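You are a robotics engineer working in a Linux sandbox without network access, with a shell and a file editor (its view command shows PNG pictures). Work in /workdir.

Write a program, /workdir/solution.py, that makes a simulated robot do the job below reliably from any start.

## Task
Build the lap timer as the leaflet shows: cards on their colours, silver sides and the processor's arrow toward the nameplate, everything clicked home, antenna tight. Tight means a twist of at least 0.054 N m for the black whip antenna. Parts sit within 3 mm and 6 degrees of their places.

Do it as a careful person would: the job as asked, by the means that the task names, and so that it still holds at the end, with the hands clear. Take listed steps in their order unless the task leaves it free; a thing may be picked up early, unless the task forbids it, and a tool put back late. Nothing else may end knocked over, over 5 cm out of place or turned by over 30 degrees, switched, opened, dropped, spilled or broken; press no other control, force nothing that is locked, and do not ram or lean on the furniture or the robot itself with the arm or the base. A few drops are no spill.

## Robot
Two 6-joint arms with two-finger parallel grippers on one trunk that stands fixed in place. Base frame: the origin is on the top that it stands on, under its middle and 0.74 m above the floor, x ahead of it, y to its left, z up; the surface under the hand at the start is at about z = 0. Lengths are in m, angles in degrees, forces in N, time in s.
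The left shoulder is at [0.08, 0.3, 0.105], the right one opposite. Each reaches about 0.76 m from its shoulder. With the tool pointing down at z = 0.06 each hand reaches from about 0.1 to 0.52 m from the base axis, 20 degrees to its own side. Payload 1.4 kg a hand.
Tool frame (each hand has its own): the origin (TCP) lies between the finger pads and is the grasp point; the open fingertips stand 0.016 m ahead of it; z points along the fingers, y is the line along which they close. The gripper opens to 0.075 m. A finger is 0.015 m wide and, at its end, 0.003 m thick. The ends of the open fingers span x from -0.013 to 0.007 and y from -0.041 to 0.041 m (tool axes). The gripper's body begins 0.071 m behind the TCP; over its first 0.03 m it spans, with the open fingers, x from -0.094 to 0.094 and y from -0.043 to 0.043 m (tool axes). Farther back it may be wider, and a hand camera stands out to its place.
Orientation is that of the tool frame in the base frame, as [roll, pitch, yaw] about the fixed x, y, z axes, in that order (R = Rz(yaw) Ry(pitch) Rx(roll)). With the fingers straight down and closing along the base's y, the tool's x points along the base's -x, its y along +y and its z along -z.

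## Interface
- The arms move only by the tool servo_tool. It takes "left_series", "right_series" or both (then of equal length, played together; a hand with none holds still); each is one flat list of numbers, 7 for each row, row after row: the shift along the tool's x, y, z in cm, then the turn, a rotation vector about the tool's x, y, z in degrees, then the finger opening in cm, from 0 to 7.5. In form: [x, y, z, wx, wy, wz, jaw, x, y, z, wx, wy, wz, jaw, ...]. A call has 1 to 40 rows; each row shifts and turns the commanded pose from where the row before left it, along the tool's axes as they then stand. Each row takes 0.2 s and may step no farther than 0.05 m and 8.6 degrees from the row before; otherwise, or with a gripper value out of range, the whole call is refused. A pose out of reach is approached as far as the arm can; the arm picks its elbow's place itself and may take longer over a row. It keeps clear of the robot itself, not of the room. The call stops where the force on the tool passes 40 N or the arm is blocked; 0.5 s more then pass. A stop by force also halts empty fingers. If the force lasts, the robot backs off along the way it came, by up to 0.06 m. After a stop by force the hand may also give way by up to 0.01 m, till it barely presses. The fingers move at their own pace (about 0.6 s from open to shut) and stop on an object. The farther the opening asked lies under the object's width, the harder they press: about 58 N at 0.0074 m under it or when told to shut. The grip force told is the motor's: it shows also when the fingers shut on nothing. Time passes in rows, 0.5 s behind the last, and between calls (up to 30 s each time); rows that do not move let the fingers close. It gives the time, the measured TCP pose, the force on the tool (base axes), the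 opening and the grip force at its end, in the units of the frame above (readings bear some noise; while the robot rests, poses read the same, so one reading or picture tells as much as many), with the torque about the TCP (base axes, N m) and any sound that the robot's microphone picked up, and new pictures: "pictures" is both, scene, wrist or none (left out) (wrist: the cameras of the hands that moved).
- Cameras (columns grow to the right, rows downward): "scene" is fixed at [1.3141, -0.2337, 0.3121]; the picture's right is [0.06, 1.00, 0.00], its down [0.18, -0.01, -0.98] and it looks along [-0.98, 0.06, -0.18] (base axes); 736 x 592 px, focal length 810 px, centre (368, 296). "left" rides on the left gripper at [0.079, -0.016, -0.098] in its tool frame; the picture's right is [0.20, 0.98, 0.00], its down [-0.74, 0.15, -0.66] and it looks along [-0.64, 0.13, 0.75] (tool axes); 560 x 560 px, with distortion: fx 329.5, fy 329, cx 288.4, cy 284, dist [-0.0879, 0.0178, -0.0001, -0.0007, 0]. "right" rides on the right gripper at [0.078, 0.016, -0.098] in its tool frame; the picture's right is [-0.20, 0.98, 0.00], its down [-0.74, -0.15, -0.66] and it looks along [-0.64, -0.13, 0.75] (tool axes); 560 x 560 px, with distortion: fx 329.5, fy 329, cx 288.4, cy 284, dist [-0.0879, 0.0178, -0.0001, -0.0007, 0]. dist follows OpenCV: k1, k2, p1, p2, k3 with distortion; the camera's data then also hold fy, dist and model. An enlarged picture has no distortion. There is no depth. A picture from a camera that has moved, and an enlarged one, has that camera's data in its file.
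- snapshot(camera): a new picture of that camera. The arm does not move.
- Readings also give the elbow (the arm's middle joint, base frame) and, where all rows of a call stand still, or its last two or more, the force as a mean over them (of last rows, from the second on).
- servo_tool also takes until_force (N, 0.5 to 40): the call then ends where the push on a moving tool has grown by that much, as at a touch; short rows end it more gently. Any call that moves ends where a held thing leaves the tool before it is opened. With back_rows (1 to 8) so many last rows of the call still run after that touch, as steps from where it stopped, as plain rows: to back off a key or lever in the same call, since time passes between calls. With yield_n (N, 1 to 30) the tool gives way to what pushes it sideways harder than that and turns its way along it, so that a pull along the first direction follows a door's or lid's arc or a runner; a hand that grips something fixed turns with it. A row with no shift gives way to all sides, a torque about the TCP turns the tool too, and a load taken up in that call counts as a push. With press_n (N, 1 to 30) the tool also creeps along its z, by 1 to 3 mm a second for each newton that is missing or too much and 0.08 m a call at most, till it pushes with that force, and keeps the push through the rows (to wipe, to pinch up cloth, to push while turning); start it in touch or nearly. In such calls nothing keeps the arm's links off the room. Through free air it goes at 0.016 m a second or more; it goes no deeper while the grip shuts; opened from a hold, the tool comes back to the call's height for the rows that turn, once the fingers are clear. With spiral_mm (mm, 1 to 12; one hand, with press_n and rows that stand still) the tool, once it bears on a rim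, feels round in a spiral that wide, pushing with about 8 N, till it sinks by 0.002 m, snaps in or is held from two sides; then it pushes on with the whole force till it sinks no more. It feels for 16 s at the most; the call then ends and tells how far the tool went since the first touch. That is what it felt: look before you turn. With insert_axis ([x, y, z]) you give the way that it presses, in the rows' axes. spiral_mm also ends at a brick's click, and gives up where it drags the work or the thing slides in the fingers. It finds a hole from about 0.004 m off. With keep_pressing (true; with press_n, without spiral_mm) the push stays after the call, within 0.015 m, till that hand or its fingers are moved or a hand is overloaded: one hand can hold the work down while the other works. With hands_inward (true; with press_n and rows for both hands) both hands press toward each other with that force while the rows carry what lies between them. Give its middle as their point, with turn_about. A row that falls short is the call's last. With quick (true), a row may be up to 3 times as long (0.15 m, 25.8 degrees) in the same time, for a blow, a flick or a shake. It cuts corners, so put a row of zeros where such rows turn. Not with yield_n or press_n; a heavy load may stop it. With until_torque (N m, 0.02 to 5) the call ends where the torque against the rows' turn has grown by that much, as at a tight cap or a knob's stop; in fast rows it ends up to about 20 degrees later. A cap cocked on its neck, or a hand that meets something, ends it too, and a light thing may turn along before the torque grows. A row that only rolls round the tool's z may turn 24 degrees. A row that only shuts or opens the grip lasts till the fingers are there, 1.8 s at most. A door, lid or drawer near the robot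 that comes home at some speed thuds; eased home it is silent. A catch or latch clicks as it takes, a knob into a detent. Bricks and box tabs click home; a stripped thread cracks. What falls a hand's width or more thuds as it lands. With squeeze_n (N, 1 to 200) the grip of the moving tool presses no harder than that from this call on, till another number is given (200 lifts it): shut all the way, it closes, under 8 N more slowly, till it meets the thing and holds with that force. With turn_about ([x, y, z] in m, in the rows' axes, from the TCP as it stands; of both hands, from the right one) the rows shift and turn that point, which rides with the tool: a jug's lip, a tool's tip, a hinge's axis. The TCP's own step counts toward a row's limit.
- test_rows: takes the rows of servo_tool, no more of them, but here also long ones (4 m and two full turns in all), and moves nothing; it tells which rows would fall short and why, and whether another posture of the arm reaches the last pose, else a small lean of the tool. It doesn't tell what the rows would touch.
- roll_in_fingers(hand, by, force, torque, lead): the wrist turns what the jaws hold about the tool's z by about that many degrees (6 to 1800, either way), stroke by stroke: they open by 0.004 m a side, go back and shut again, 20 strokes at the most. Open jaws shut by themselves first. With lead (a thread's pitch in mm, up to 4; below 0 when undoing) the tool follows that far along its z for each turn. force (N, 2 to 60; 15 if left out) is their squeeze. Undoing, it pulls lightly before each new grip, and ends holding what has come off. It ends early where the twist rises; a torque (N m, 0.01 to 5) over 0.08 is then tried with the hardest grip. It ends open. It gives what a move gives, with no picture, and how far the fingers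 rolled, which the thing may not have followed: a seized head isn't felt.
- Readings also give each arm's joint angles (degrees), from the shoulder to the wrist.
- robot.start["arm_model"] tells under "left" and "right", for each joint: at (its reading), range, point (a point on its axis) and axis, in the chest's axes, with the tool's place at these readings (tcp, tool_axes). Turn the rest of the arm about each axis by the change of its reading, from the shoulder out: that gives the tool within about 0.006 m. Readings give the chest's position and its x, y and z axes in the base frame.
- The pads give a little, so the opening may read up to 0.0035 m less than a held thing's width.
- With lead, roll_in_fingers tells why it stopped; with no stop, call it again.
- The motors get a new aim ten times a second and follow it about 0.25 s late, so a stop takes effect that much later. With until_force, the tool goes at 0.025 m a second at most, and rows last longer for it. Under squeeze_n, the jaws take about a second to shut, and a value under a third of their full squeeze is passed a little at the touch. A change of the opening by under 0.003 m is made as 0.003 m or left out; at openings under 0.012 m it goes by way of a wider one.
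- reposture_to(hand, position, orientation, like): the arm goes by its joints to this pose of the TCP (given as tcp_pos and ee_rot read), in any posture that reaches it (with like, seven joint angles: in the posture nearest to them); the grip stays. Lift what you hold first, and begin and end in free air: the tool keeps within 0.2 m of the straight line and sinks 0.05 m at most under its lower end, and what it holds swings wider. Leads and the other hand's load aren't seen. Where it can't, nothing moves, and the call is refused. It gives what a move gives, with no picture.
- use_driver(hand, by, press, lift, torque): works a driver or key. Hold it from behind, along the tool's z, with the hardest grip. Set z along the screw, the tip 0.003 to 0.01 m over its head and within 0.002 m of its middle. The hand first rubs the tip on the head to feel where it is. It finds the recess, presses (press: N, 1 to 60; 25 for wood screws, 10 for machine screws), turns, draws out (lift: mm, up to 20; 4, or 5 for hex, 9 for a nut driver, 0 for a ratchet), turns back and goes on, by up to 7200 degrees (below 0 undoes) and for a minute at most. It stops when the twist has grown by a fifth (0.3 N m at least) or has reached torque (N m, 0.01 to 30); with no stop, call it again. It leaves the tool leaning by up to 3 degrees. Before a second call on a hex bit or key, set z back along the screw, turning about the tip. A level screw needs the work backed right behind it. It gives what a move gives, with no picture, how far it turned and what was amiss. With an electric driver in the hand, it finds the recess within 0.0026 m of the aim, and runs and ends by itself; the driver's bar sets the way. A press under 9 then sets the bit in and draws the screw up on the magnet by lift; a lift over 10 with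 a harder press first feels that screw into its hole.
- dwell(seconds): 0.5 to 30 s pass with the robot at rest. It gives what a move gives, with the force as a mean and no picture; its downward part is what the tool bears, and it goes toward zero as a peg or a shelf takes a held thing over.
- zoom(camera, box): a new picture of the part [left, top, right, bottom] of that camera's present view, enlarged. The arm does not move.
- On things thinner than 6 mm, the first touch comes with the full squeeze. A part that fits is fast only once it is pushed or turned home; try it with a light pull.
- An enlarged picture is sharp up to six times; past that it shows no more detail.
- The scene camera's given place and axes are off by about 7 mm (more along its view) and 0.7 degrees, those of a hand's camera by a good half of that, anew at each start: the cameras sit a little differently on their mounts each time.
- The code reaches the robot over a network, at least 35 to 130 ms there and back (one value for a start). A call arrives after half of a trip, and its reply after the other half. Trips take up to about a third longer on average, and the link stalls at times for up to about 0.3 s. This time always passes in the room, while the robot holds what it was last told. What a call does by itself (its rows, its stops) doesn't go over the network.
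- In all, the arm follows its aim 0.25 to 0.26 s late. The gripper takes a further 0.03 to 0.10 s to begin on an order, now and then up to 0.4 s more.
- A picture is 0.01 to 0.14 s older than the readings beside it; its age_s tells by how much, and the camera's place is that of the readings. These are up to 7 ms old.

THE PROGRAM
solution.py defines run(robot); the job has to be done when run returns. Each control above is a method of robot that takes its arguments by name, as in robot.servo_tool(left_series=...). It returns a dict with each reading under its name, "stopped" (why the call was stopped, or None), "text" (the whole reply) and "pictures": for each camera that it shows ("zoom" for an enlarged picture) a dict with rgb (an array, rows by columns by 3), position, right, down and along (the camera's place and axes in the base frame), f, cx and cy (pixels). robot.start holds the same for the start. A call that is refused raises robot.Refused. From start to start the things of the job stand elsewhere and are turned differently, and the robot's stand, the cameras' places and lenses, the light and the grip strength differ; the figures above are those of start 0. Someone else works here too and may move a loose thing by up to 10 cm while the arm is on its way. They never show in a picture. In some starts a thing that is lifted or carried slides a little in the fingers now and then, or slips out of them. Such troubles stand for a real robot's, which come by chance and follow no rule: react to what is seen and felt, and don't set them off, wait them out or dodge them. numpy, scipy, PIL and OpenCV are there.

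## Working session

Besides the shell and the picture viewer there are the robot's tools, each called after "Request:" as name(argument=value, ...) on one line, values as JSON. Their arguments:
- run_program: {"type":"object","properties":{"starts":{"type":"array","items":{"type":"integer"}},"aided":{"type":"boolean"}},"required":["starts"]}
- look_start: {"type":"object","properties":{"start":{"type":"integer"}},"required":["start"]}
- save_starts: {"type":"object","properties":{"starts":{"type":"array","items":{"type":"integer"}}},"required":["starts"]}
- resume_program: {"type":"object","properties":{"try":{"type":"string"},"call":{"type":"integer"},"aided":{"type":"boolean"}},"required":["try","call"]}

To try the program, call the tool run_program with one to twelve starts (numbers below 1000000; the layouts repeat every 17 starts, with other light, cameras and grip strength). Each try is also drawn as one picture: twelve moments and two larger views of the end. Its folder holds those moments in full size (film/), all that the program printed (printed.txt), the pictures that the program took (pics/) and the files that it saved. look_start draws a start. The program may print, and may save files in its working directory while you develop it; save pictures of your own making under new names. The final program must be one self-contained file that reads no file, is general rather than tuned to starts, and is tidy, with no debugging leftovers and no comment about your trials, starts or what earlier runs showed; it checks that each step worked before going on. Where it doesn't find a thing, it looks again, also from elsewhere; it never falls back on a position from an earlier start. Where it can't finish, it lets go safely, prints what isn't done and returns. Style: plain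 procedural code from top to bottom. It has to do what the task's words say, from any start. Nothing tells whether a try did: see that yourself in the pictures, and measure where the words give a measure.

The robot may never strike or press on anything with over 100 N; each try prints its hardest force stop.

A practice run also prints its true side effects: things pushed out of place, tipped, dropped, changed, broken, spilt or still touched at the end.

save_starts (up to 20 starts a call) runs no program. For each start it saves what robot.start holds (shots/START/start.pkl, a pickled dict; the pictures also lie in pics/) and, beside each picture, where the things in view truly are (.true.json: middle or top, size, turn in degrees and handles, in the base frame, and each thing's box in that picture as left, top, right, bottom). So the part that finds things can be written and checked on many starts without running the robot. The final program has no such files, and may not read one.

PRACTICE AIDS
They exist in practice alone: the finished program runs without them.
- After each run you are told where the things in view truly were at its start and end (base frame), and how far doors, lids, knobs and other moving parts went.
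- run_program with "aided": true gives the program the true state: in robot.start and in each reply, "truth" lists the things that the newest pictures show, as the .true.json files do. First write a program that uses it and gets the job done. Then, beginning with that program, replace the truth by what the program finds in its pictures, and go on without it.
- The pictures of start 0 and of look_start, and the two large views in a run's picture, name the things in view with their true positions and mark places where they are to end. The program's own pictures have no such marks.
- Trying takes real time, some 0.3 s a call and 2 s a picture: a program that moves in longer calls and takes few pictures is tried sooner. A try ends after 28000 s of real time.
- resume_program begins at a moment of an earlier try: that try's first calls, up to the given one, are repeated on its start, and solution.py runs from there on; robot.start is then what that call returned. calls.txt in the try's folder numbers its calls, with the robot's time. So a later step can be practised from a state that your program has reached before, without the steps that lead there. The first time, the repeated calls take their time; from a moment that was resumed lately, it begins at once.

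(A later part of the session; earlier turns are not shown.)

```bash
cd /workdir; ls; cat build.sh; diff -r src_ctx12a src --exclude=main.py --exclude=__pycache__ --exclude='*.txt' --exclude='*.log' | head -200
```

```text
build.sh
dev
inh.py
lg.sh
mont.py
pics
pr.py
runs
shots
solution.py
src
src_ctx10
src_ctx11
src_ctx12a
src_ctx5
src_ctx6
src_ctx7
src_ctx8
src_ctx9
st_press.py
start0
tab.py
#!/bin/bash
# build.sh [tail.py]  -> solution.py
cd /workdir/src; cat a_geometry.py b_vision.py c_motion.py d_plan.py e_steps.py > /workdir/src/main.py
cp /workdir/src/main.py /workdir/solution.py
for t in "$@"; do cat /workdir/src/$t >> /workdir/solution.py; done
python3 -c "import ast;ast.parse(open('/workdir/solution.py').read())"; wc -l /workdir/solution.py
diff -r '--exclude=main.py' '--exclude=__pycache__' '--exclude=*.txt' '--exclude=*.log' src_ctx12a/dbg.py src/dbg.py
131c131
< for n_ in ('survey', 'pull_cover', 'slide_base', 'back_off', 'withdraw', 'let_go', 'plan_slide'):
---
> for n_ in ('survey', 'pull', 'slide_base', 'back_off', 'withdraw', 'let_go', 'plan_slide'):
136c136
< STOP, RESUME = None, None
---
> STOP, RESUME = None, ('041_start109', 74)
137a138,143
> def HOOK(w):
>     for force in (14, 20):
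>         try: pull(w, 'base', shift(-0.023, 0, 0.023), force, 44)
>         except RuntimeError as e: print(e); back_off(w)
>         print(pp(pose_of(w, 'base')), polar(pose_of(w, 'base')))
>     raise LookupError('debug stop')
146a153
>             if HOOK: HOOK(w)
diff -r '--exclude=main.py' '--exclude=__pycache__' '--exclude=*.txt' '--exclude=*.log' src_ctx12a/e_steps.py src/e_steps.py
121,122c121,122
< def pull_cover(w):
<     """Draws the cover nearer with the shut fingertips on its top, where it is too far off for a grip."""
---
> def pull(w, name, face, force, least_lean):
>     """Draws a thing that is too far off for a grip nearer, with the shut fingertips pressed on a flat face on top."""
124,125c124,125
<         cover = pose_of(w, 'cover')
<         outward = shift(*(cover @ shift(z=0.051))[:3, 3]) @ spin(Z, polar(cover)[1])
---
>         top = pose_of(w, name) @ face
>         outward = shift(*top[:3, 3]) @ spin(Z, polar(top)[1])
127,129c127,130
<                             for near in np.arange(0.018, 0.06, 0.004) for lean in range(56, 75, 3) for roll in (90, -90)])
<         tips = apply(inv(cover) @ options, np.array([(0, 0, 0.016)]))[:, 0]
<         balls = hand_balls(shift(z=0.007) @ options, 0)
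---
>                             for near in np.arange(0.018, 0.06, 0.004) for lean in range(least_lean, 75, 3)
>                             for roll in (90, -90)])
>         tips = apply(inv(top) @ options, np.array([(0, 0, 0.016)]))[:, 0]
>         balls = hand_balls(shift(z=0.011) @ options, 0)
131c132
<         free &= (clearance(balls, surroundings(w), 0.01) > MM) & (headroom(balls) > 0.008)
---
>         free &= (clearance(balls, surroundings(w), 0.01) > MM) & (headroom(balls) > 0.012)
134c135
<             raise RuntimeError('the cover is out of reach')
---
>             raise RuntimeError(f'the {name} is out of reach')
140c141
<         return tool_at(q - np.degrees(4.0 * lever / (80, 80, 80, 8, 8, 8)))
---
>         return tool_at(q - np.degrees(force * lever / (80, 80, 80, 8, 8, 8)))
144c145
<     inspect(w, 'cover')
---
>     inspect(w, name)
146,147c147,148
<     inspect(w, 'cover')
<     start, out = touch(), polar(pose_of(w, 'cover'))[0]
---
>     inspect(w, name)
>     start, out = touch(), polar(pose_of(w, name))[0]
152,156c153,157
<     assign(w, 'cover', 'table', shift(*0.7 * inward[:3]) @ pose_of(w, 'cover'))
<     if not look(w, 'cover', 0.02):
<         inspect(w, 'cover')
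<     if polar(pose_of(w, 'cover'))[0] > out - 0.006:
<         raise RuntimeError('the cover has not come nearer')
---
>     assign(w, name, 'table', shift(*0.7 * inward[:3]) @ pose_of(w, name))
>     if not look(w, name, 0.02):
>         inspect(w, name)
>     if polar(pose_of(w, name))[0] > out - 0.006:
>         raise RuntimeError(f'the {name} has not come nearer')
166c167
<             pull_cover(w)
---
>             pull(w, name, shift(z=0.051), 4, 56)
200,201c201,202
<     """One move toward having the base where the hand can work on it from above: clears its way, or slides it."""
<     path = plan_slide(w, names)
---
>     """One move toward having the base where the hand can work on it from above: clears its way, pulls or slides it."""
>     path = plan_slide(w, names)[:9 if w.troubles > 2 else None]
203a205
>     merit = slide_merits(w, path).max()
205c207
<     if not slide_merits(w, path).max() > 0:
---
>     if not merit > 0:
210a213,214
>     elif merit < 0.5 and polar(path[0])[0] > 0.6:
>         pull(w, 'base', shift(-0.023, 0, 0.023), 8, 44)
diff -r '--exclude=main.py' '--exclude=__pycache__' '--exclude=*.txt' '--exclude=*.log' src_ctx12a/t_plan.py src/t_plan.py
35c35,37
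<             t=pickle.load(open(f'/workdir/pics/w{j}.pkl','rb'))[1][NAMES[k]] if (j,k) not in CACHE else CACHE[j,k]; CACHE[j,k]=t
---
>             kk=k
>             if n>=2000 and not odd and k!='processor': kk={'base':'cover','cover':'base'}[k]; j=rng.choice([l for l in LAYOUTS if l not in (3,11,7,8)])
>             t=pickle.load(open(f'/workdir/pics/w{j}.pkl','rb'))[1][NAMES[kk]] if (j,kk) not in CACHE else CACHE[j,kk]; CACHE[j,kk]=t
38c40
<             if m.room(rm,T,k)>0.015 and m.room(rb,T,k)>0 and m.polar(T)[0]<{'base':.72,'cover':.785,'processor':.62}[k]: break
---
>             if m.room(rm,T,k)>0.015 and m.room(rb,T,k)>0 and m.polar(T)[0]<{'base':.72 if n<2000 else .785,'cover':.785,'processor':.62}[k]: break
79,82c81,84
<         O['slide_base'](w,path); E(f"slide {len(path)} {pp(path[0])}->{pp(m.pose_of(w,'base'))} goal {pp(path[-1])}")
<     def pull_cover(w):
<         S.ctx='pull'; O['pull_cover'](w); E('pull '+pp(m.pose_of(w,'cover')))
<     m.put=put; m.grip=grip; m.slide_base=slide_base; m.pull_cover=pull_cover; m.print=lambda *a:E('!!'+' '.join(map(str,a)))
---
>         mm=m.slide_merits(w,path).max(); O['slide_base'](w,path); E(f"slide m{mm:.1f} {len(path)} {pp(path[0])}->{pp(m.pose_of(w,'base'))} goal {pp(path[-1])}")
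>     def pull(w,name,*a):
>         S.ctx='pull'; O['pull'](w,name,*a); E('pull '+name[0]+pp(m.pose_of(w,name)))
>     m.put=put; m.grip=grip; m.slide_base=slide_base; m.pull=pull; m.print=lambda *a:E('!!'+' '.join(map(str,a)))
```

```bash
cd /workdir/src; cat dbg.py; wc -l a_geometry.py b_vision.py c_motion.py d_plan.py e_steps.py
```

```text
# ======================================================================== debugging tail
import pickle, time, os, sys, traceback, builtins
np.set_printoptions(precision=1, suppress=True, linewidth=220)
D = SimpleNamespace(n=0, depth=0, log=open('log.txt', 'w', buffering=1), view=None, fits=[], w=None, truth={}, names=None, k=0, sub=0)
os.makedirs('st', exist_ok=True)
TN = {'base': 'timer base', 'card stand': 'receiver stand', 'parts stand': 'small parts stand', 'leaflet': 'leaflet',
      'processor': 'purple processor board', 'cover': 'clear cover', 'log stick': 'orange log stick', 'antenna': 'black whip antenna',
      **{c + ' card': c + ' receiver card' for c in SLOTS}}
def L(*a):
    builtins.print('  ' * D.depth + ' '.join(map(str, a)), file=D.log)
def print(*a):
    L('PRINT', *a); builtins.print(f'[{D.n}]', *a)
def tw(T):
    return twist(T) * (1000, 1000, 1000, 1, 1, 1)
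def pp(T):
    return f"({T[0,3]*1000:.0f},{T[1,3]*1000:.0f},{T[2,3]*1000:.0f} h{heading(T):.0f} s{slant(T):.0f})"
class Proxy:
    def __init__(s, r):
        s.r, s.start, s.Refused = r, r.start, r.Refused
    def __getattr__(s, name):
        def call(**k):
            D.n += 1; D.sub = 0
            try:
                r = getattr(s.r, name)(**k)
            except s.Refused as e:
                L(f'#{D.n} {name} REFUSED {e}'); raise
            if 'truth' in r:
                t = r['truth']
                D.truth.update(t if isinstance(t, dict) else {x['name']: x for x in t})
            if name == 'servo_tool':
                rows = np.array(k['right_series']).reshape(-1, 7)
                o = {a: b for a, b in k.items() if a != 'right_series'}
                L(f"#{D.n} t{r['time_s']:.0f} {len(rows)}r {rows[:,:6].sum(0)*(10,10,10,1,1,1)} j{rows[-1,6]*10:.0f} {o or ''} -> {pp(read_pose(r))} g{r['right_finger_gap']*1000:.1f} F{np.array(r['right_contact_force'])} Mz{r['right_wrist_torque'][2]:.2f} sl{slack(read_pose(r)):.0f}",
                  r.get('heard') or '', r['stopped'] or '')
            return r
        return call
def traced(name, show=lambda *a, **k: '', top=False):
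    f = globals()[name]
    def g(w, *a, **k):
        D.w = w
        if top and D.depth == 0 and D.names:
            pickle.dump((snapshot(w), D.names, D.truth), open(f's{D.n}.pkl', 'wb'))
        L(f'>{name}', show(w, *a, **k), f'@{D.n}' if top else ''); D.depth += 1; t0 = time.process_time()
        try:
            return f(w, *a, **k)
        except Exception as e:
            if not isinstance(e, (RuntimeError, LookupError)) or isinstance(e, (KeyError, IndexError)):
                L(traceback.format_exc())
            raise
        finally:
            D.depth -= 1
            if name.startswith('plan') and time.process_time() - t0 > 2: L(f'  cpu {time.process_time() - t0:.1f}')
    globals()[name] = g
_fit = fit
def fit(view, T, solids, others, expected, leeway):
    r = _fit(view, T, solids, others, expected, leeway)
    D.fits.append((view, T, solids, others, expected, leeway, *r))
    return r
def overlay(tag):
    if not D.fits: return
    view, T, solids, others, expected, lee, seen, q = max(D.fits, key=lambda f: f[-1])
    im = np.clip(view.rgb, 0, 255).astype(np.uint8)[..., ::-1].copy()
    for P, col in ((expected, (255, 128, 0)), (seen, (0, 0, 255))):
        e = outline(view, P, solids, others, 7)
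        if P is seen and len(e.points):
            off, sh = edge_offsets(view, e, 3); ok = sh & (np.abs(off) < 1.5)
        for i, p in enumerate(e.pixels):
            cv2.circle(im, tuple((p * 16).astype(int)), 14, (0, 255, 0) if P is seen and ok[i] else col, -1, cv2.LINE_AA, 4)
    cv2.putText(im, f'{D.n} {tag} {q:.2f}', (4, 18), 0, 0.6, (255, 0, 255), 2)
    D.sub += 1
    cv2.imwrite(f"v{D.n:04d}_{tag.replace(' ', '')}{D.sub if D.sub > 1 else ''}.jpg", im, [1, 85])
def raw(view):
    return dict(rgb=np.clip(view.rgb, 0, 255).astype(np.uint8), f=view.f, centre=view.centre, reading=view.reading, camera=view.camera)
def vs_truth(w, name):
    t = D.truth.get(TN[name])
    if not t: return ''
    T = pose_of(w, name); ref = 'base' if name != 'base' and 'base' in w.carrier and w.carrier[name] in ('base', 'hand') else None
    pts = corners(SHAPES[name]); c = apply(T, (pts.min(0) + pts.max(0))[None] / 2)[0]
    if ref and TN[ref] in D.truth:
        b = D.truth[TN[ref]]; B = shift(*b['centre'][:2]) @ spin(Z, b['yaw'])
        tc = apply(inv(B), np.array([t['centre']]))[0]; c = apply(inv(pose_of(w, ref)), c[None])[0]
        return f"| inbase est {c*1000} true {tc*1000} yaw {heading(inv(pose_of(w, ref)) @ T):.1f}/{(t['yaw']-b['yaw']+180)%360-180:.1f} tilt {slant(T):.1f}/{t['tilt']}"
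    return f"| err {(c - t['centre'])*1000} yaw {(heading(T)-t['yaw']+180)%360-180:.1f} tilt {slant(T):.1f}/{t['tilt']}"
_measure = measure
def snapshot(w):
    state = {x: y for x, y in vars(w).items() if x != 'robot'}
    state['reply'] = {x: y for x, y in state['reply'].items() if x not in ('pictures', 'truth', 'text')}
    state['lens'] = {**w.lens, 'rgb': np.zeros((560, 1, 1), np.uint8)}; state['blocked'] = w.blocked.astype(bool)
    return state
def measure(w, view, name, doubt):
    D.fits = []; before = inv(tool_pose(w)) @ pose_of(w, name); drift = w.drift
    pickle.dump(({**snapshot(w), 'blocked': None, 'lane': []}, name, doubt, D.truth), open(f"st/{D.n}_{name}.pkl", 'wb'))
    ok = _measure(w, view, name, doubt)
    L(f"#{D.n} look {name} d{doubt*1000:.0f} dr{drift:.2f} q", *(f'{f[-1]:.2f}' for f in D.fits), 'OK' if ok else 'FAIL',
      tw(inv(before) @ inv(tool_pose(w)) @ pose_of(w, name)), vs_truth(w, name))
    overlay(name)
    return ok
_find = find
def find(w, name, overview):
    D.fits = []; pickle.dump(({**snapshot(w), 'blocked': None, 'lane': []}, name, None, D.truth), open(f"st/{D.n}_f{name}.pkl", 'wb'))
    ok = _find(w, name, overview)
    if D.fits:
        L(f"#{D.n} find {name} q", *(f'{f[-1]:.2f}' for f in D.fits), f'FOUND {pp(pose_of(w, name))} {vs_truth(w, name)}' if ok else '')
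        overlay('f' + name)
    return ok
_calibrate = calibrate
def calibrate(w):
    D.fits = []; m = w.mount; _calibrate(w); overlay('cal'); L('calibrate', [round(float(max(f[-1] for f in D.fits[i:i + 15])), 2) for i in range(0, len(D.fits), 15)], tw(w.mount @ inv(m)))
_plan_move = plan_move
def plan_move(w, name, to_base):
    r = _plan_move(w, name, to_base)
    L(f'grasp {r[0][:3,3]*1000} lean {lean_of(r[0]):.0f} z{r[0][:3,2]*10} w{r[1]*1000:.0f} -> {r[2]} {pp(r[3])}')
    return r
_plan_slide = plan_slide
def plan_slide(w, names):
    r = _plan_slide(w, names); L('slide', len(r), pp(r[0]), pp(r[-1])); return r
_survey = survey
def survey(w):
    _survey(w)
    L('error', tw(w.error), 'blocked', w.blocked.sum())
    cv2.imwrite('map.png', np.dstack([w.blocked * 255, (room_map(surroundings(w), np.zeros(MAP_SIZE)) < 0) * 255, 0 * w.blocked]).astype(np.uint8)[::-1, ::-1])
_install = install
def install(w, names):
    D.names = list(names)
    if STOP and STOP(w, names): raise LookupError('debug stop')
    return _install(w, names)
for n_ in ('search', 'move_part', 'bring_base', 'screw_home', 'confirm'):
    traced(n_, lambda w, *a: a if a and isinstance(a[0], str) else '', True)
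for n_ in ('survey', 'pull', 'slide_base', 'back_off', 'withdraw', 'let_go', 'plan_slide'):
    traced(n_)
for n_ in ('grip', 'close_in', 'lift', 'put', 'plan_move', 'press_home'):
    traced(n_, lambda w, *a: a[0])
traced('travel', lambda w, T: pp(T))
STOP, RESUME = None, ('041_start109', 74)
LAY = None
def HOOK(w):
    for force in (14, 20):
        try: pull(w, 'base', shift(-0.023, 0, 0.023), force, 44)
        except RuntimeError as e: print(e); back_off(w)
        print(pp(pose_of(w, 'base')), polar(pose_of(w, 'base')))
    raise LookupError('debug stop')
_run = run
def run(robot):
    robot = Proxy(robot); t0 = time.process_time()
    if not RESUME:
        _run(robot)
    else:
        state, remaining, D.truth = pickle.load(open(f'/workdir/runs/{RESUME[0]}/s{RESUME[1]}.pkl', 'rb'))
        w = SimpleNamespace(**state, robot=robot); D.n = RESUME[1]; w.reply = {**w.reply, **robot.start}
        try:
            if HOOK: HOOK(w)
            while remaining:
                if LAY:
                    name = remaining[0]; w.troubles = 0
                    if name not in LAY: break
                    if name not in w.fast:
                        grasp, width, _, _ = plan_move(w, name, True); grip(w, name, grasp, width, PARTS[name].spare); lift(w, name)
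                        x, y, yaw, tip = LAY[name]
                        T = shift(z=0.004) @ grounded(name, shift(x, y) @ spin(Z, yaw) @ spin(X, tip)) @ inv(w.local[name])
                        travel(w, within_reach(shift(z=0.03) @ T)); line(w, T); w.width = 0; set_jaw(w, 0.07)
                        assign(w, name, 'table', level(pose_of(w, name))); w.lost.add(name); let_go(w); L('LAID')
                if not install(w, remaining): break
                print(f'The {remaining.pop(0)} is home.')
        except LookupError as e:
            print(e)
        withdraw(w)
    builtins.print(f'calls {D.n} cpu {time.process_time() - t0:.0f}')
  386 a_geometry.py
  390 b_vision.py
  219 c_motion.py
  213 d_plan.py
  360 e_steps.py
 1568 total
```

```bash
cd /workdir/src; cat e_steps.py
```

```text
# ---------------------------------------------------------------------------------------- steps

def around(T, radius):
    """The corners of a level square about a pose."""
    return T[:3, 3] + radius * np.array(list(product((-1, 1), (-1, 1), (0,))))


def close_in(w, name, grasp, width, focus=None):
    """Centres the open fingers on a thing by sight, and shuts them."""
    lag = np.zeros(3)
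    for lenience in np.linspace(1, 2.5, 7):
        line(w, pose_of(w, name) @ grasp, 0.008)
        lag += (pose_of(w, name) @ grasp - tool_pose(w))[:3, 3]
        if norm(lag) > 0.016:
            raise RuntimeError(f'something keeps the fingers from the {name}')
        if not look(w, name, focus=focus):
            inspect(w, name)
        miss = np.abs(twist(inv(pose_of(w, name) @ grasp) @ tool_pose(w)))
        if (miss < lenience * np.array([1.5 * MM, 0.8 * MM, 1.5 * MM, 2, 2, 2])).all():
            break
    else:
        raise RuntimeError(f'cannot centre the fingers on the {name}')
    set_jaw(w, 0)
    if not width - 0.004 < w.reply['right_finger_gap'] < width + 0.003:
        raise RuntimeError(f'the fingers have not closed on the {name} as they should')
    w.width = width


def grip(w, name, grasp, width, spare):
    w.jaw = min(width + spare, 0.075)
    travel(w, within_reach(pose_of(w, name) @ grasp @ shift(z=-0.045)))
    inspect(w, name)
    if not rate(w, name, pose_of(w, name), grasp[None], w.jaw, w.carrier[name])[0] > 0:
        raise RuntimeError(f'the {name} needs another grasp')
    line(w, within_reach(pose_of(w, name) @ grasp @ shift(z=-0.022)))
    focus = around(grasp @ shift(z=0.012), 0.04) if name == 'base' else None
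    if not look(w, name, focus=focus):
        inspect(w, name)
    close_in(w, name, grasp, width, focus)


def measure_load(w):
    """Measures how the carried part sits in the fingers."""
    if not any(look(w, carried(w), doubt) for doubt in (1.5 * MM, 5 * MM, 12 * MM)):
        raise RuntimeError(f'cannot see how the {carried(w)} sits in the fingers')


def lift(w, name):
    T = pose_of(w, name)
    assign(w, name, 'hand', T)
    line(w, within_reach(shift(z=0.016) @ tool_pose(w)), 0.004)
    line(w, within_reach(shift(z=0.04 if name == 'cover' and T[2, 3] > 0.01 else 0.015) @ tool_pose(w)), 0.008)
    measure_load(w)


def press_home(w, name):
    """Pushes the carried part into its socket, harder and harder and at last with a wiggle, until it clicks."""
    down = (-tool_pose(w)[2, :3]).round(3).tolist()
    for force, radius in ((4, 0), (10, 0), (16, 0), (22, 0), (26, 2), (29, 3), (30, 4), (30, 4)):
        if not w.clicked and not w.reply['stopped']:
            wiggle(w, radius * MM, press_n=force, insert_axis=down)
    stand_still(w, 8, press_n=1, insert_axis=down)
    if not w.clicked:
        raise RuntimeError(f'the {name} has not clicked')
    w.fast.add(name)


def put(w, name, host, seat):
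    """Sets the carried part down on the table or on a stand, or puts it into the base."""
    def hand_for(height):
        return shift(z=height) @ pose_of(w, host) @ seat @ inv(w.local[name])

    def offset():
        sight = np.r_[apply(pose_of(w, host), around(seat, 0.09 if name == 'cover' else 0.04)),
                      apply(pose_of(w, name), corners(SHAPES[name]))]
        view = picture(w, sight, 0.005)
        if not measure(w, view, host, 1 * MM):
            inspect(w, host)
        if not measure(w, view, name, 1.5 * MM):
            measure_load(w)
        return np.abs(twist(inv(pose_of(w, host) @ seat) @ pose_of(w, name)))

    travel(w, within_reach(hand_for(0.03 if host == 'table' else 0.057)))
    if host == 'table':
        measure_load(w)
        line(w, hand_for(0.01), 0.006)
        lower(w, hand_for(-0.008))
    else:
        inspect(w, host)
        measure_load(w)
        if slack(hand_for(0)) < 2:
            raise RuntimeError(f'the {name} cannot go in with this grasp')
        entry = PARTS[name].entry + 0.003 * (host != 'base')
        heights = (0.035, *(entry + np.array([10, 5, 4, 3, 3, 3, 3, 3, 3, 3]) * MM))
        for height, lenience in zip(heights, np.linspace(0.6, 2.6, len(heights))):
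            line(w, within_reach(hand_for(height)), 0.008)
            miss = offset()
            if miss[:2].max() < lenience * 0.5 * MM and miss[Z] < entry + 0.006 and miss[3:].max() < lenience * 1.3:
                break
        else:
            raise RuntimeError(f'cannot line the {name} up')
        if host == 'base' and name != 'antenna' and straightness(name, inv(w.local[name])) > 0:
            w.clicked = False
            line(w, hand_for(entry - 0.004), 0.003)
            if not w.clicked and offset()[:2].max() > 3 * MM:
                raise RuntimeError(f'the {name} has missed the mouth of its socket')
            press_home(w, name)
        else:
            for radius in (0, 3 * MM):
                lower(w, hand_for(-0.001 if host == 'base' else -0.003), radius)
                if offset()[Z] < min(0.8 * PARTS[name].entry, 4.9 * MM):
                    break
            else:
                raise RuntimeError(f'the {name} has not gone in')
    w.carrier[name], w.local[name] = host, seat
    let_go(w)
    if name not in w.fast:
        inspect(w, name)


def pull(w, name, face, force, least_lean):
    """Draws a thing that is too far off for a grip nearer, with the shut fingertips pressed on a flat face on top."""
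    def touch():
        top = pose_of(w, name) @ face
        outward = shift(*top[:3, 3]) @ spin(Z, polar(top)[1])
        options = np.array([outward @ shift(-near) @ downward(0, lean) @ spin(Z, roll) @ shift(z=-0.016)
                            for near in np.arange(0.018, 0.06, 0.004) for lean in range(least_lean, 75, 3)
                            for roll in (90, -90)])
        tips = apply(inv(top) @ options, np.array([(0, 0, 0.016)]))[:, 0]
        balls = hand_balls(shift(z=0.011) @ options, 0)
        free = (np.abs(tips[:, :2]) < (0.068, 0.037)).all(1) & (np.abs(tips[:, :2]) > (0.039, 0.018)).any(1)
        free &= (clearance(balls, surroundings(w), 0.01) > MM) & (headroom(balls) > 0.012)
        best = np.argmax(np.where(free, np.minimum(slack(options), 6), -90))
        if not free[best] or slack(options[best]) < -11:
            raise RuntimeError(f'the {name} is out of reach')
        return options[best]

    def pressing(T):
        q, tip = joints(T), shift(z=0.016)
        lever = (tool_at(q + 0.01 * np.eye(6)) @ tip - tool_at(q) @ tip)[:, 2, 3] / np.radians(0.01)
        return tool_at(q - np.degrees(force * lever / (80, 80, 80, 8, 8, 8)))

    w.jaw = 0
    travel(w, shift(z=0.025) @ touch() @ shift(z=-0.03))
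    inspect(w, name)
    line(w, shift(z=0.014) @ touch())
    inspect(w, name)
    start, out = touch(), polar(pose_of(w, name))[0]
    line(w, shift(z=0.006) @ start, 0.005)
    inward = spin(Z, polar(start)[1]) @ (-0.06, 0, 0, 0)
    path = shift(*np.linspace((0, 0, 0), inward[:3], 7).T) @ start
    send(w, rows_along(w, [tool_pose(w), *map(pressing, path), path[-1], shift(z=0.03) @ path[-1]], 0.006))
    assign(w, name, 'table', shift(*0.7 * inward[:3]) @ pose_of(w, name))
    if not look(w, name, 0.02):
        inspect(w, name)
    if polar(pose_of(w, name))[0] > out - 0.006:
        raise RuntimeError(f'the {name} has not come nearer')


def move_part(w, name, to_base):
    """Takes a part one stage farther: into the base or, where that is not possible yet, to a better place."""
    if not carried(w):
        if hindrance(w, name):
            name, to_base = hindrance(w, name), False
        steep = lean_of(PARTS[name].grasps) < 62 + 5 * w.troubles
        if name == 'cover' and polar(pose_of(w, name))[0] > 0.58 and taking_scores(w, name)[steep].max() < 0.2:
            pull(w, name, shift(z=0.051), 4, 56)
            return
        grasp, width, _, _ = plan_move(w, name, to_base)
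        grip(w, name, grasp, width, PARTS[name].spare)
        lift(w, name)
    put(w, name, *plan_move(w, name, to_base)[2:])


def slide_base(w, path):
    """Slides the base along as much of a path as one grip on it allows."""
    merit = varied(w, slide_merits(w, path))
    last, best = np.unravel_index(np.argmax(merit), merit.shape)
    if not merit[last, best] > 0:
        raise RuntimeError('no grip on the base lets it be slid')
    grasp = BASE_GRASPS[best]
    grip(w, 'base', grasp, BASE_WIDTHS[best], 0.016)
    if norm((pose_of(w, 'base') - path[0])[:3, 3]) > 0.025:
        raise RuntimeError('the base has been moved')
    hold, gap, commanded = inv(pose_of(w, 'base')) @ tool_pose(w), w.reply['right_finger_gap'], tool_pose(w)
    try:
        for T in [*path[1:last + 1], path[last]]:
            commanded = commanded @ inv(tool_pose(w)) @ T @ hold
            line(w, T @ hold, 0.008)
            if w.reply['right_finger_gap'] > gap + 0.6 * MM:  # the base is twisting out of the fingers
                break
    finally:
        assign(w, 'base', 'table', level(tool_pose(w) @ inv(hold)))
    send(w, rows_along(w, [commanded, tool_pose(w)], 0.008))
    let_go(w)
    if not look(w, 'base', 0.015):
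        inspect(w, 'base')


def bring_base(w, names):
    """One move toward having the base where the hand can work on it from above: clears its way, pulls or slides it."""
    path = plan_slide(w, names)[:9 if w.troubles > 2 else None]
    if len(path) == 1:
        return
    merit = slide_merits(w, path).max()
    w.lane = [s for T in path for s in moved(T, [block((0, 0), (210, 100), (0, 15), 'hidden')])]
    if not merit > 0:
        w.lane += moved(path[0], [cone((0, 0), (280, 280), (0, 15), 'hidden')])
    lane = room_map(w.lane, np.zeros(MAP_SIZE))
    in_way = [name for name in loose_parts(w) if room(lane, pose_of(w, name), name) < 0.012]
    if in_way:
        move_part(w, min(in_way, key=lambda name: polar(pose_of(w, name))[0]), False)
    elif merit < 0.5 and polar(path[0])[0] > 0.6:
        pull(w, 'base', shift(-0.023, 0, 0.023), 8, 44)
    else:
        slide_base(w, path)


def from_seat(w, name, seat):
    return np.abs(twist(inv(pose_of(w, 'base') @ seat) @ pose_of(w, name)))


def nearest_seat(w, name):
    return min(PARTS[name].seats, key=lambda seat: norm(from_seat(w, name, seat)[3:]))


def is_seated(w, name, sideways, height, angle):
    """Whether a part is believed to be that near to sitting home."""
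    miss = from_seat(w, name, nearest_seat(w, name))
    return norm(miss[:2]) < sideways and miss[Z] < height and miss[3:5 if name == 'antenna' else 6].max() < angle


def sits_home(w, name):
    """Tells by sight whether a part sits in its place."""
    seat = w.local[name] = nearest_seat(w, name)
    inspect(w, 'base')
    home = look(w, name, 1.5 * MM) and is_seated(w, name, 2.5 * MM, 2 * MM, 5)
    w.local[name] = seat
    return home


def confirm(w, name):
    """Makes sure by sight that a part that has clicked is home, if need be from another side."""
    if not sits_home(w, name):
        T = shift(z=0.1) @ pose_of(w, name)
        travel(w, within_reach(shift(*T[:3, 3]) @ downward(polar(T)[1] + w.random.uniform(-100, 100))))
        raise RuntimeError(f'the {name} does not look to be home')


def screw_home(w):
    """Turns the antenna stroke by stroke until it twice refuses to go on."""
    w.jaw = 0.04
    assign(w, 'antenna', 'base', pose_of(w, 'antenna'))
    travel(w, within_reach(shift(z=0.05) @ screwing_poses(pose_of(w, 'base'))[0]))
    inspect(w, 'antenna')
    w.local['antenna'] = shift(z=1.5 * MM) @ nearest_seat(w, 'antenna')
    sight = np.r_[around(w.local['antenna'], 0.045), apply(w.local['antenna'], corners(SHAPES['antenna']))]
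    stalls, error = 0, w.error
    for stroke in range(14):
        base = pose_of(w, 'base')
        close_in(w, 'base', inv(base) @ screwing_poses(base)[0], PARTS['antenna'].widths[0], sight)
        poses = screwing_poses(pose_of(w, 'base'))
        send(w, rows_along(w, tool_pose(w) @ inv(poses[0]) @ poses, 0.03), until_torque=0.15)
        stalls = stalls + 1 if w.reply['stopped'] else 0
        w.width = 0
        set_jaw(w, 0.04)
        if stalls == 2:
            break
        rolled = (heading(poses[0]) - heading(tool_pose(w)) + 20) % 360 - 20
        send(w, rows_along(w, [tool_pose(w), *poses[:max(1, int(rolled / 8))][::-1]], 0.03))
        w.error, w.drift = error, 0.15  # the arm stands as before, so what looks changed now is the base's place
        look(w, 'base', 5 * MM, sight)
    line(w, within_reach(shift(z=0.06) @ tool_pose(w)))
    if stalls < 2:
        raise RuntimeError('the antenna has not come tight')
    w.fast.add('antenna')


def back_off(w):
    """Gets the hand free after a step has gone wrong."""
    try:
        if tool_pose(w)[2, 3] > 0.15:
            return
        if carried(w):
            line(w, within_reach(shift(z=0.02) @ tool_pose(w)), 0.006)
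        else:
            let_go(w)
    except (RuntimeError, w.robot.Refused) as trouble:
        print('while backing off:', trouble)


def install(w, names):
    """Gets the first of the parts named home, one move at a time, as things then stand; tells whether it is."""
    name, w.troubles = names[0], 0
    for _ in range(40):
        w.lane = w.lane if carried(w) else []
        try:
            if w.lost:
                search(w)
            elif carried(w):
                move_part(w, carried(w), carried(w) == name and not w.lane and w.troubles % 3 < 2)
            elif name in w.fast:
                confirm(w, name)
                return True
            elif ease_of_work(w, offers(w, names), pose_of(w, 'base')) < w.ease * (0.4 if riders(w, 'base') else 0.75):
                bring_base(w, names)
            elif name == 'antenna' and is_seated(w, name, 4 * MM, 0.01, 15):
                screw_home(w)
            else:
                move_part(w, name, True)
        except (RuntimeError, w.robot.Refused) as trouble:
            print(f'{name}: {trouble}')
            back_off(w)
            w.troubles += 1
            if w.troubles == 12:
                break
            if w.troubles % 4 == 0 and not carried(w):
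                w.lost |= {name, w.carrier[name]} & set(riders(w, 'table'))
                w.ease = FAIR_EASE
    return False


def withdraw(w):
    """Sets down whatever is still in the fingers and takes the hand away from the work."""
    for attempt in range(5):
        try:
            if carried(w) and attempt < 2:
                move_part(w, carried(w), False)
            elif carried(w):
                send(w, rows_along(w, [tool_pose(w), shift(z=-tool_pose(w)[2, 3]) @ tool_pose(w)], 0.005), until_force=8)
                assign(w, carried(w), 'table', pose_of(w, carried(w)))
                let_go(w)
            travel(w, LOOKOUTS[0])
            return
        except (RuntimeError, w.robot.Refused) as trouble:
            print('while withdrawing:', trouble)
            back_off(w)


def run(robot):
    lens = robot.start['pictures']['right']
    w = SimpleNamespace(
        robot=robot, reply=robot.start, random=np.random.default_rng(0), lens=lens, white=table_colour(lens['rgb']),
        reading=read_pose(robot.start), first_reading=read_pose(robot.start), clicked=False,
        mount=inv(read_pose(robot.start)) @ camera_pose(lens),  # the camera's pose on the tool
        error=np.eye(4), usual_error=np.eye(4), drift=2.0,  # the error of the arm's readings, and how unsure that is
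        jaw=0.075, width=0,  # the opening asked of the fingers, and the width of what they hold
        carrier={name: stand for name, (stand, _, _) in STANDS.items()},  # what each thing rests on
        local={name: shift(x * MM, 0, z * MM) for name, (_, x, z) in STANDS.items()},  # and its pose on that
        lost=set(SHAPES) - set(STANDS), fast=set(), blocked=np.zeros(MAP_SIZE), lane=[], ease=FAIR_EASE, troubles=0)
    remaining = list(PARTS)
    try:
        calibrate(w)
        survey(w)
        while remaining and install(w, remaining):
            print(f'The {remaining.pop(0)} is home.')
    except (LookupError, RuntimeError, robot.Refused) as trouble:
        print(trouble)
    withdraw(w)
    print('Not done: ' + ', '.join(remaining) if remaining else 'The lap timer is built.')
```

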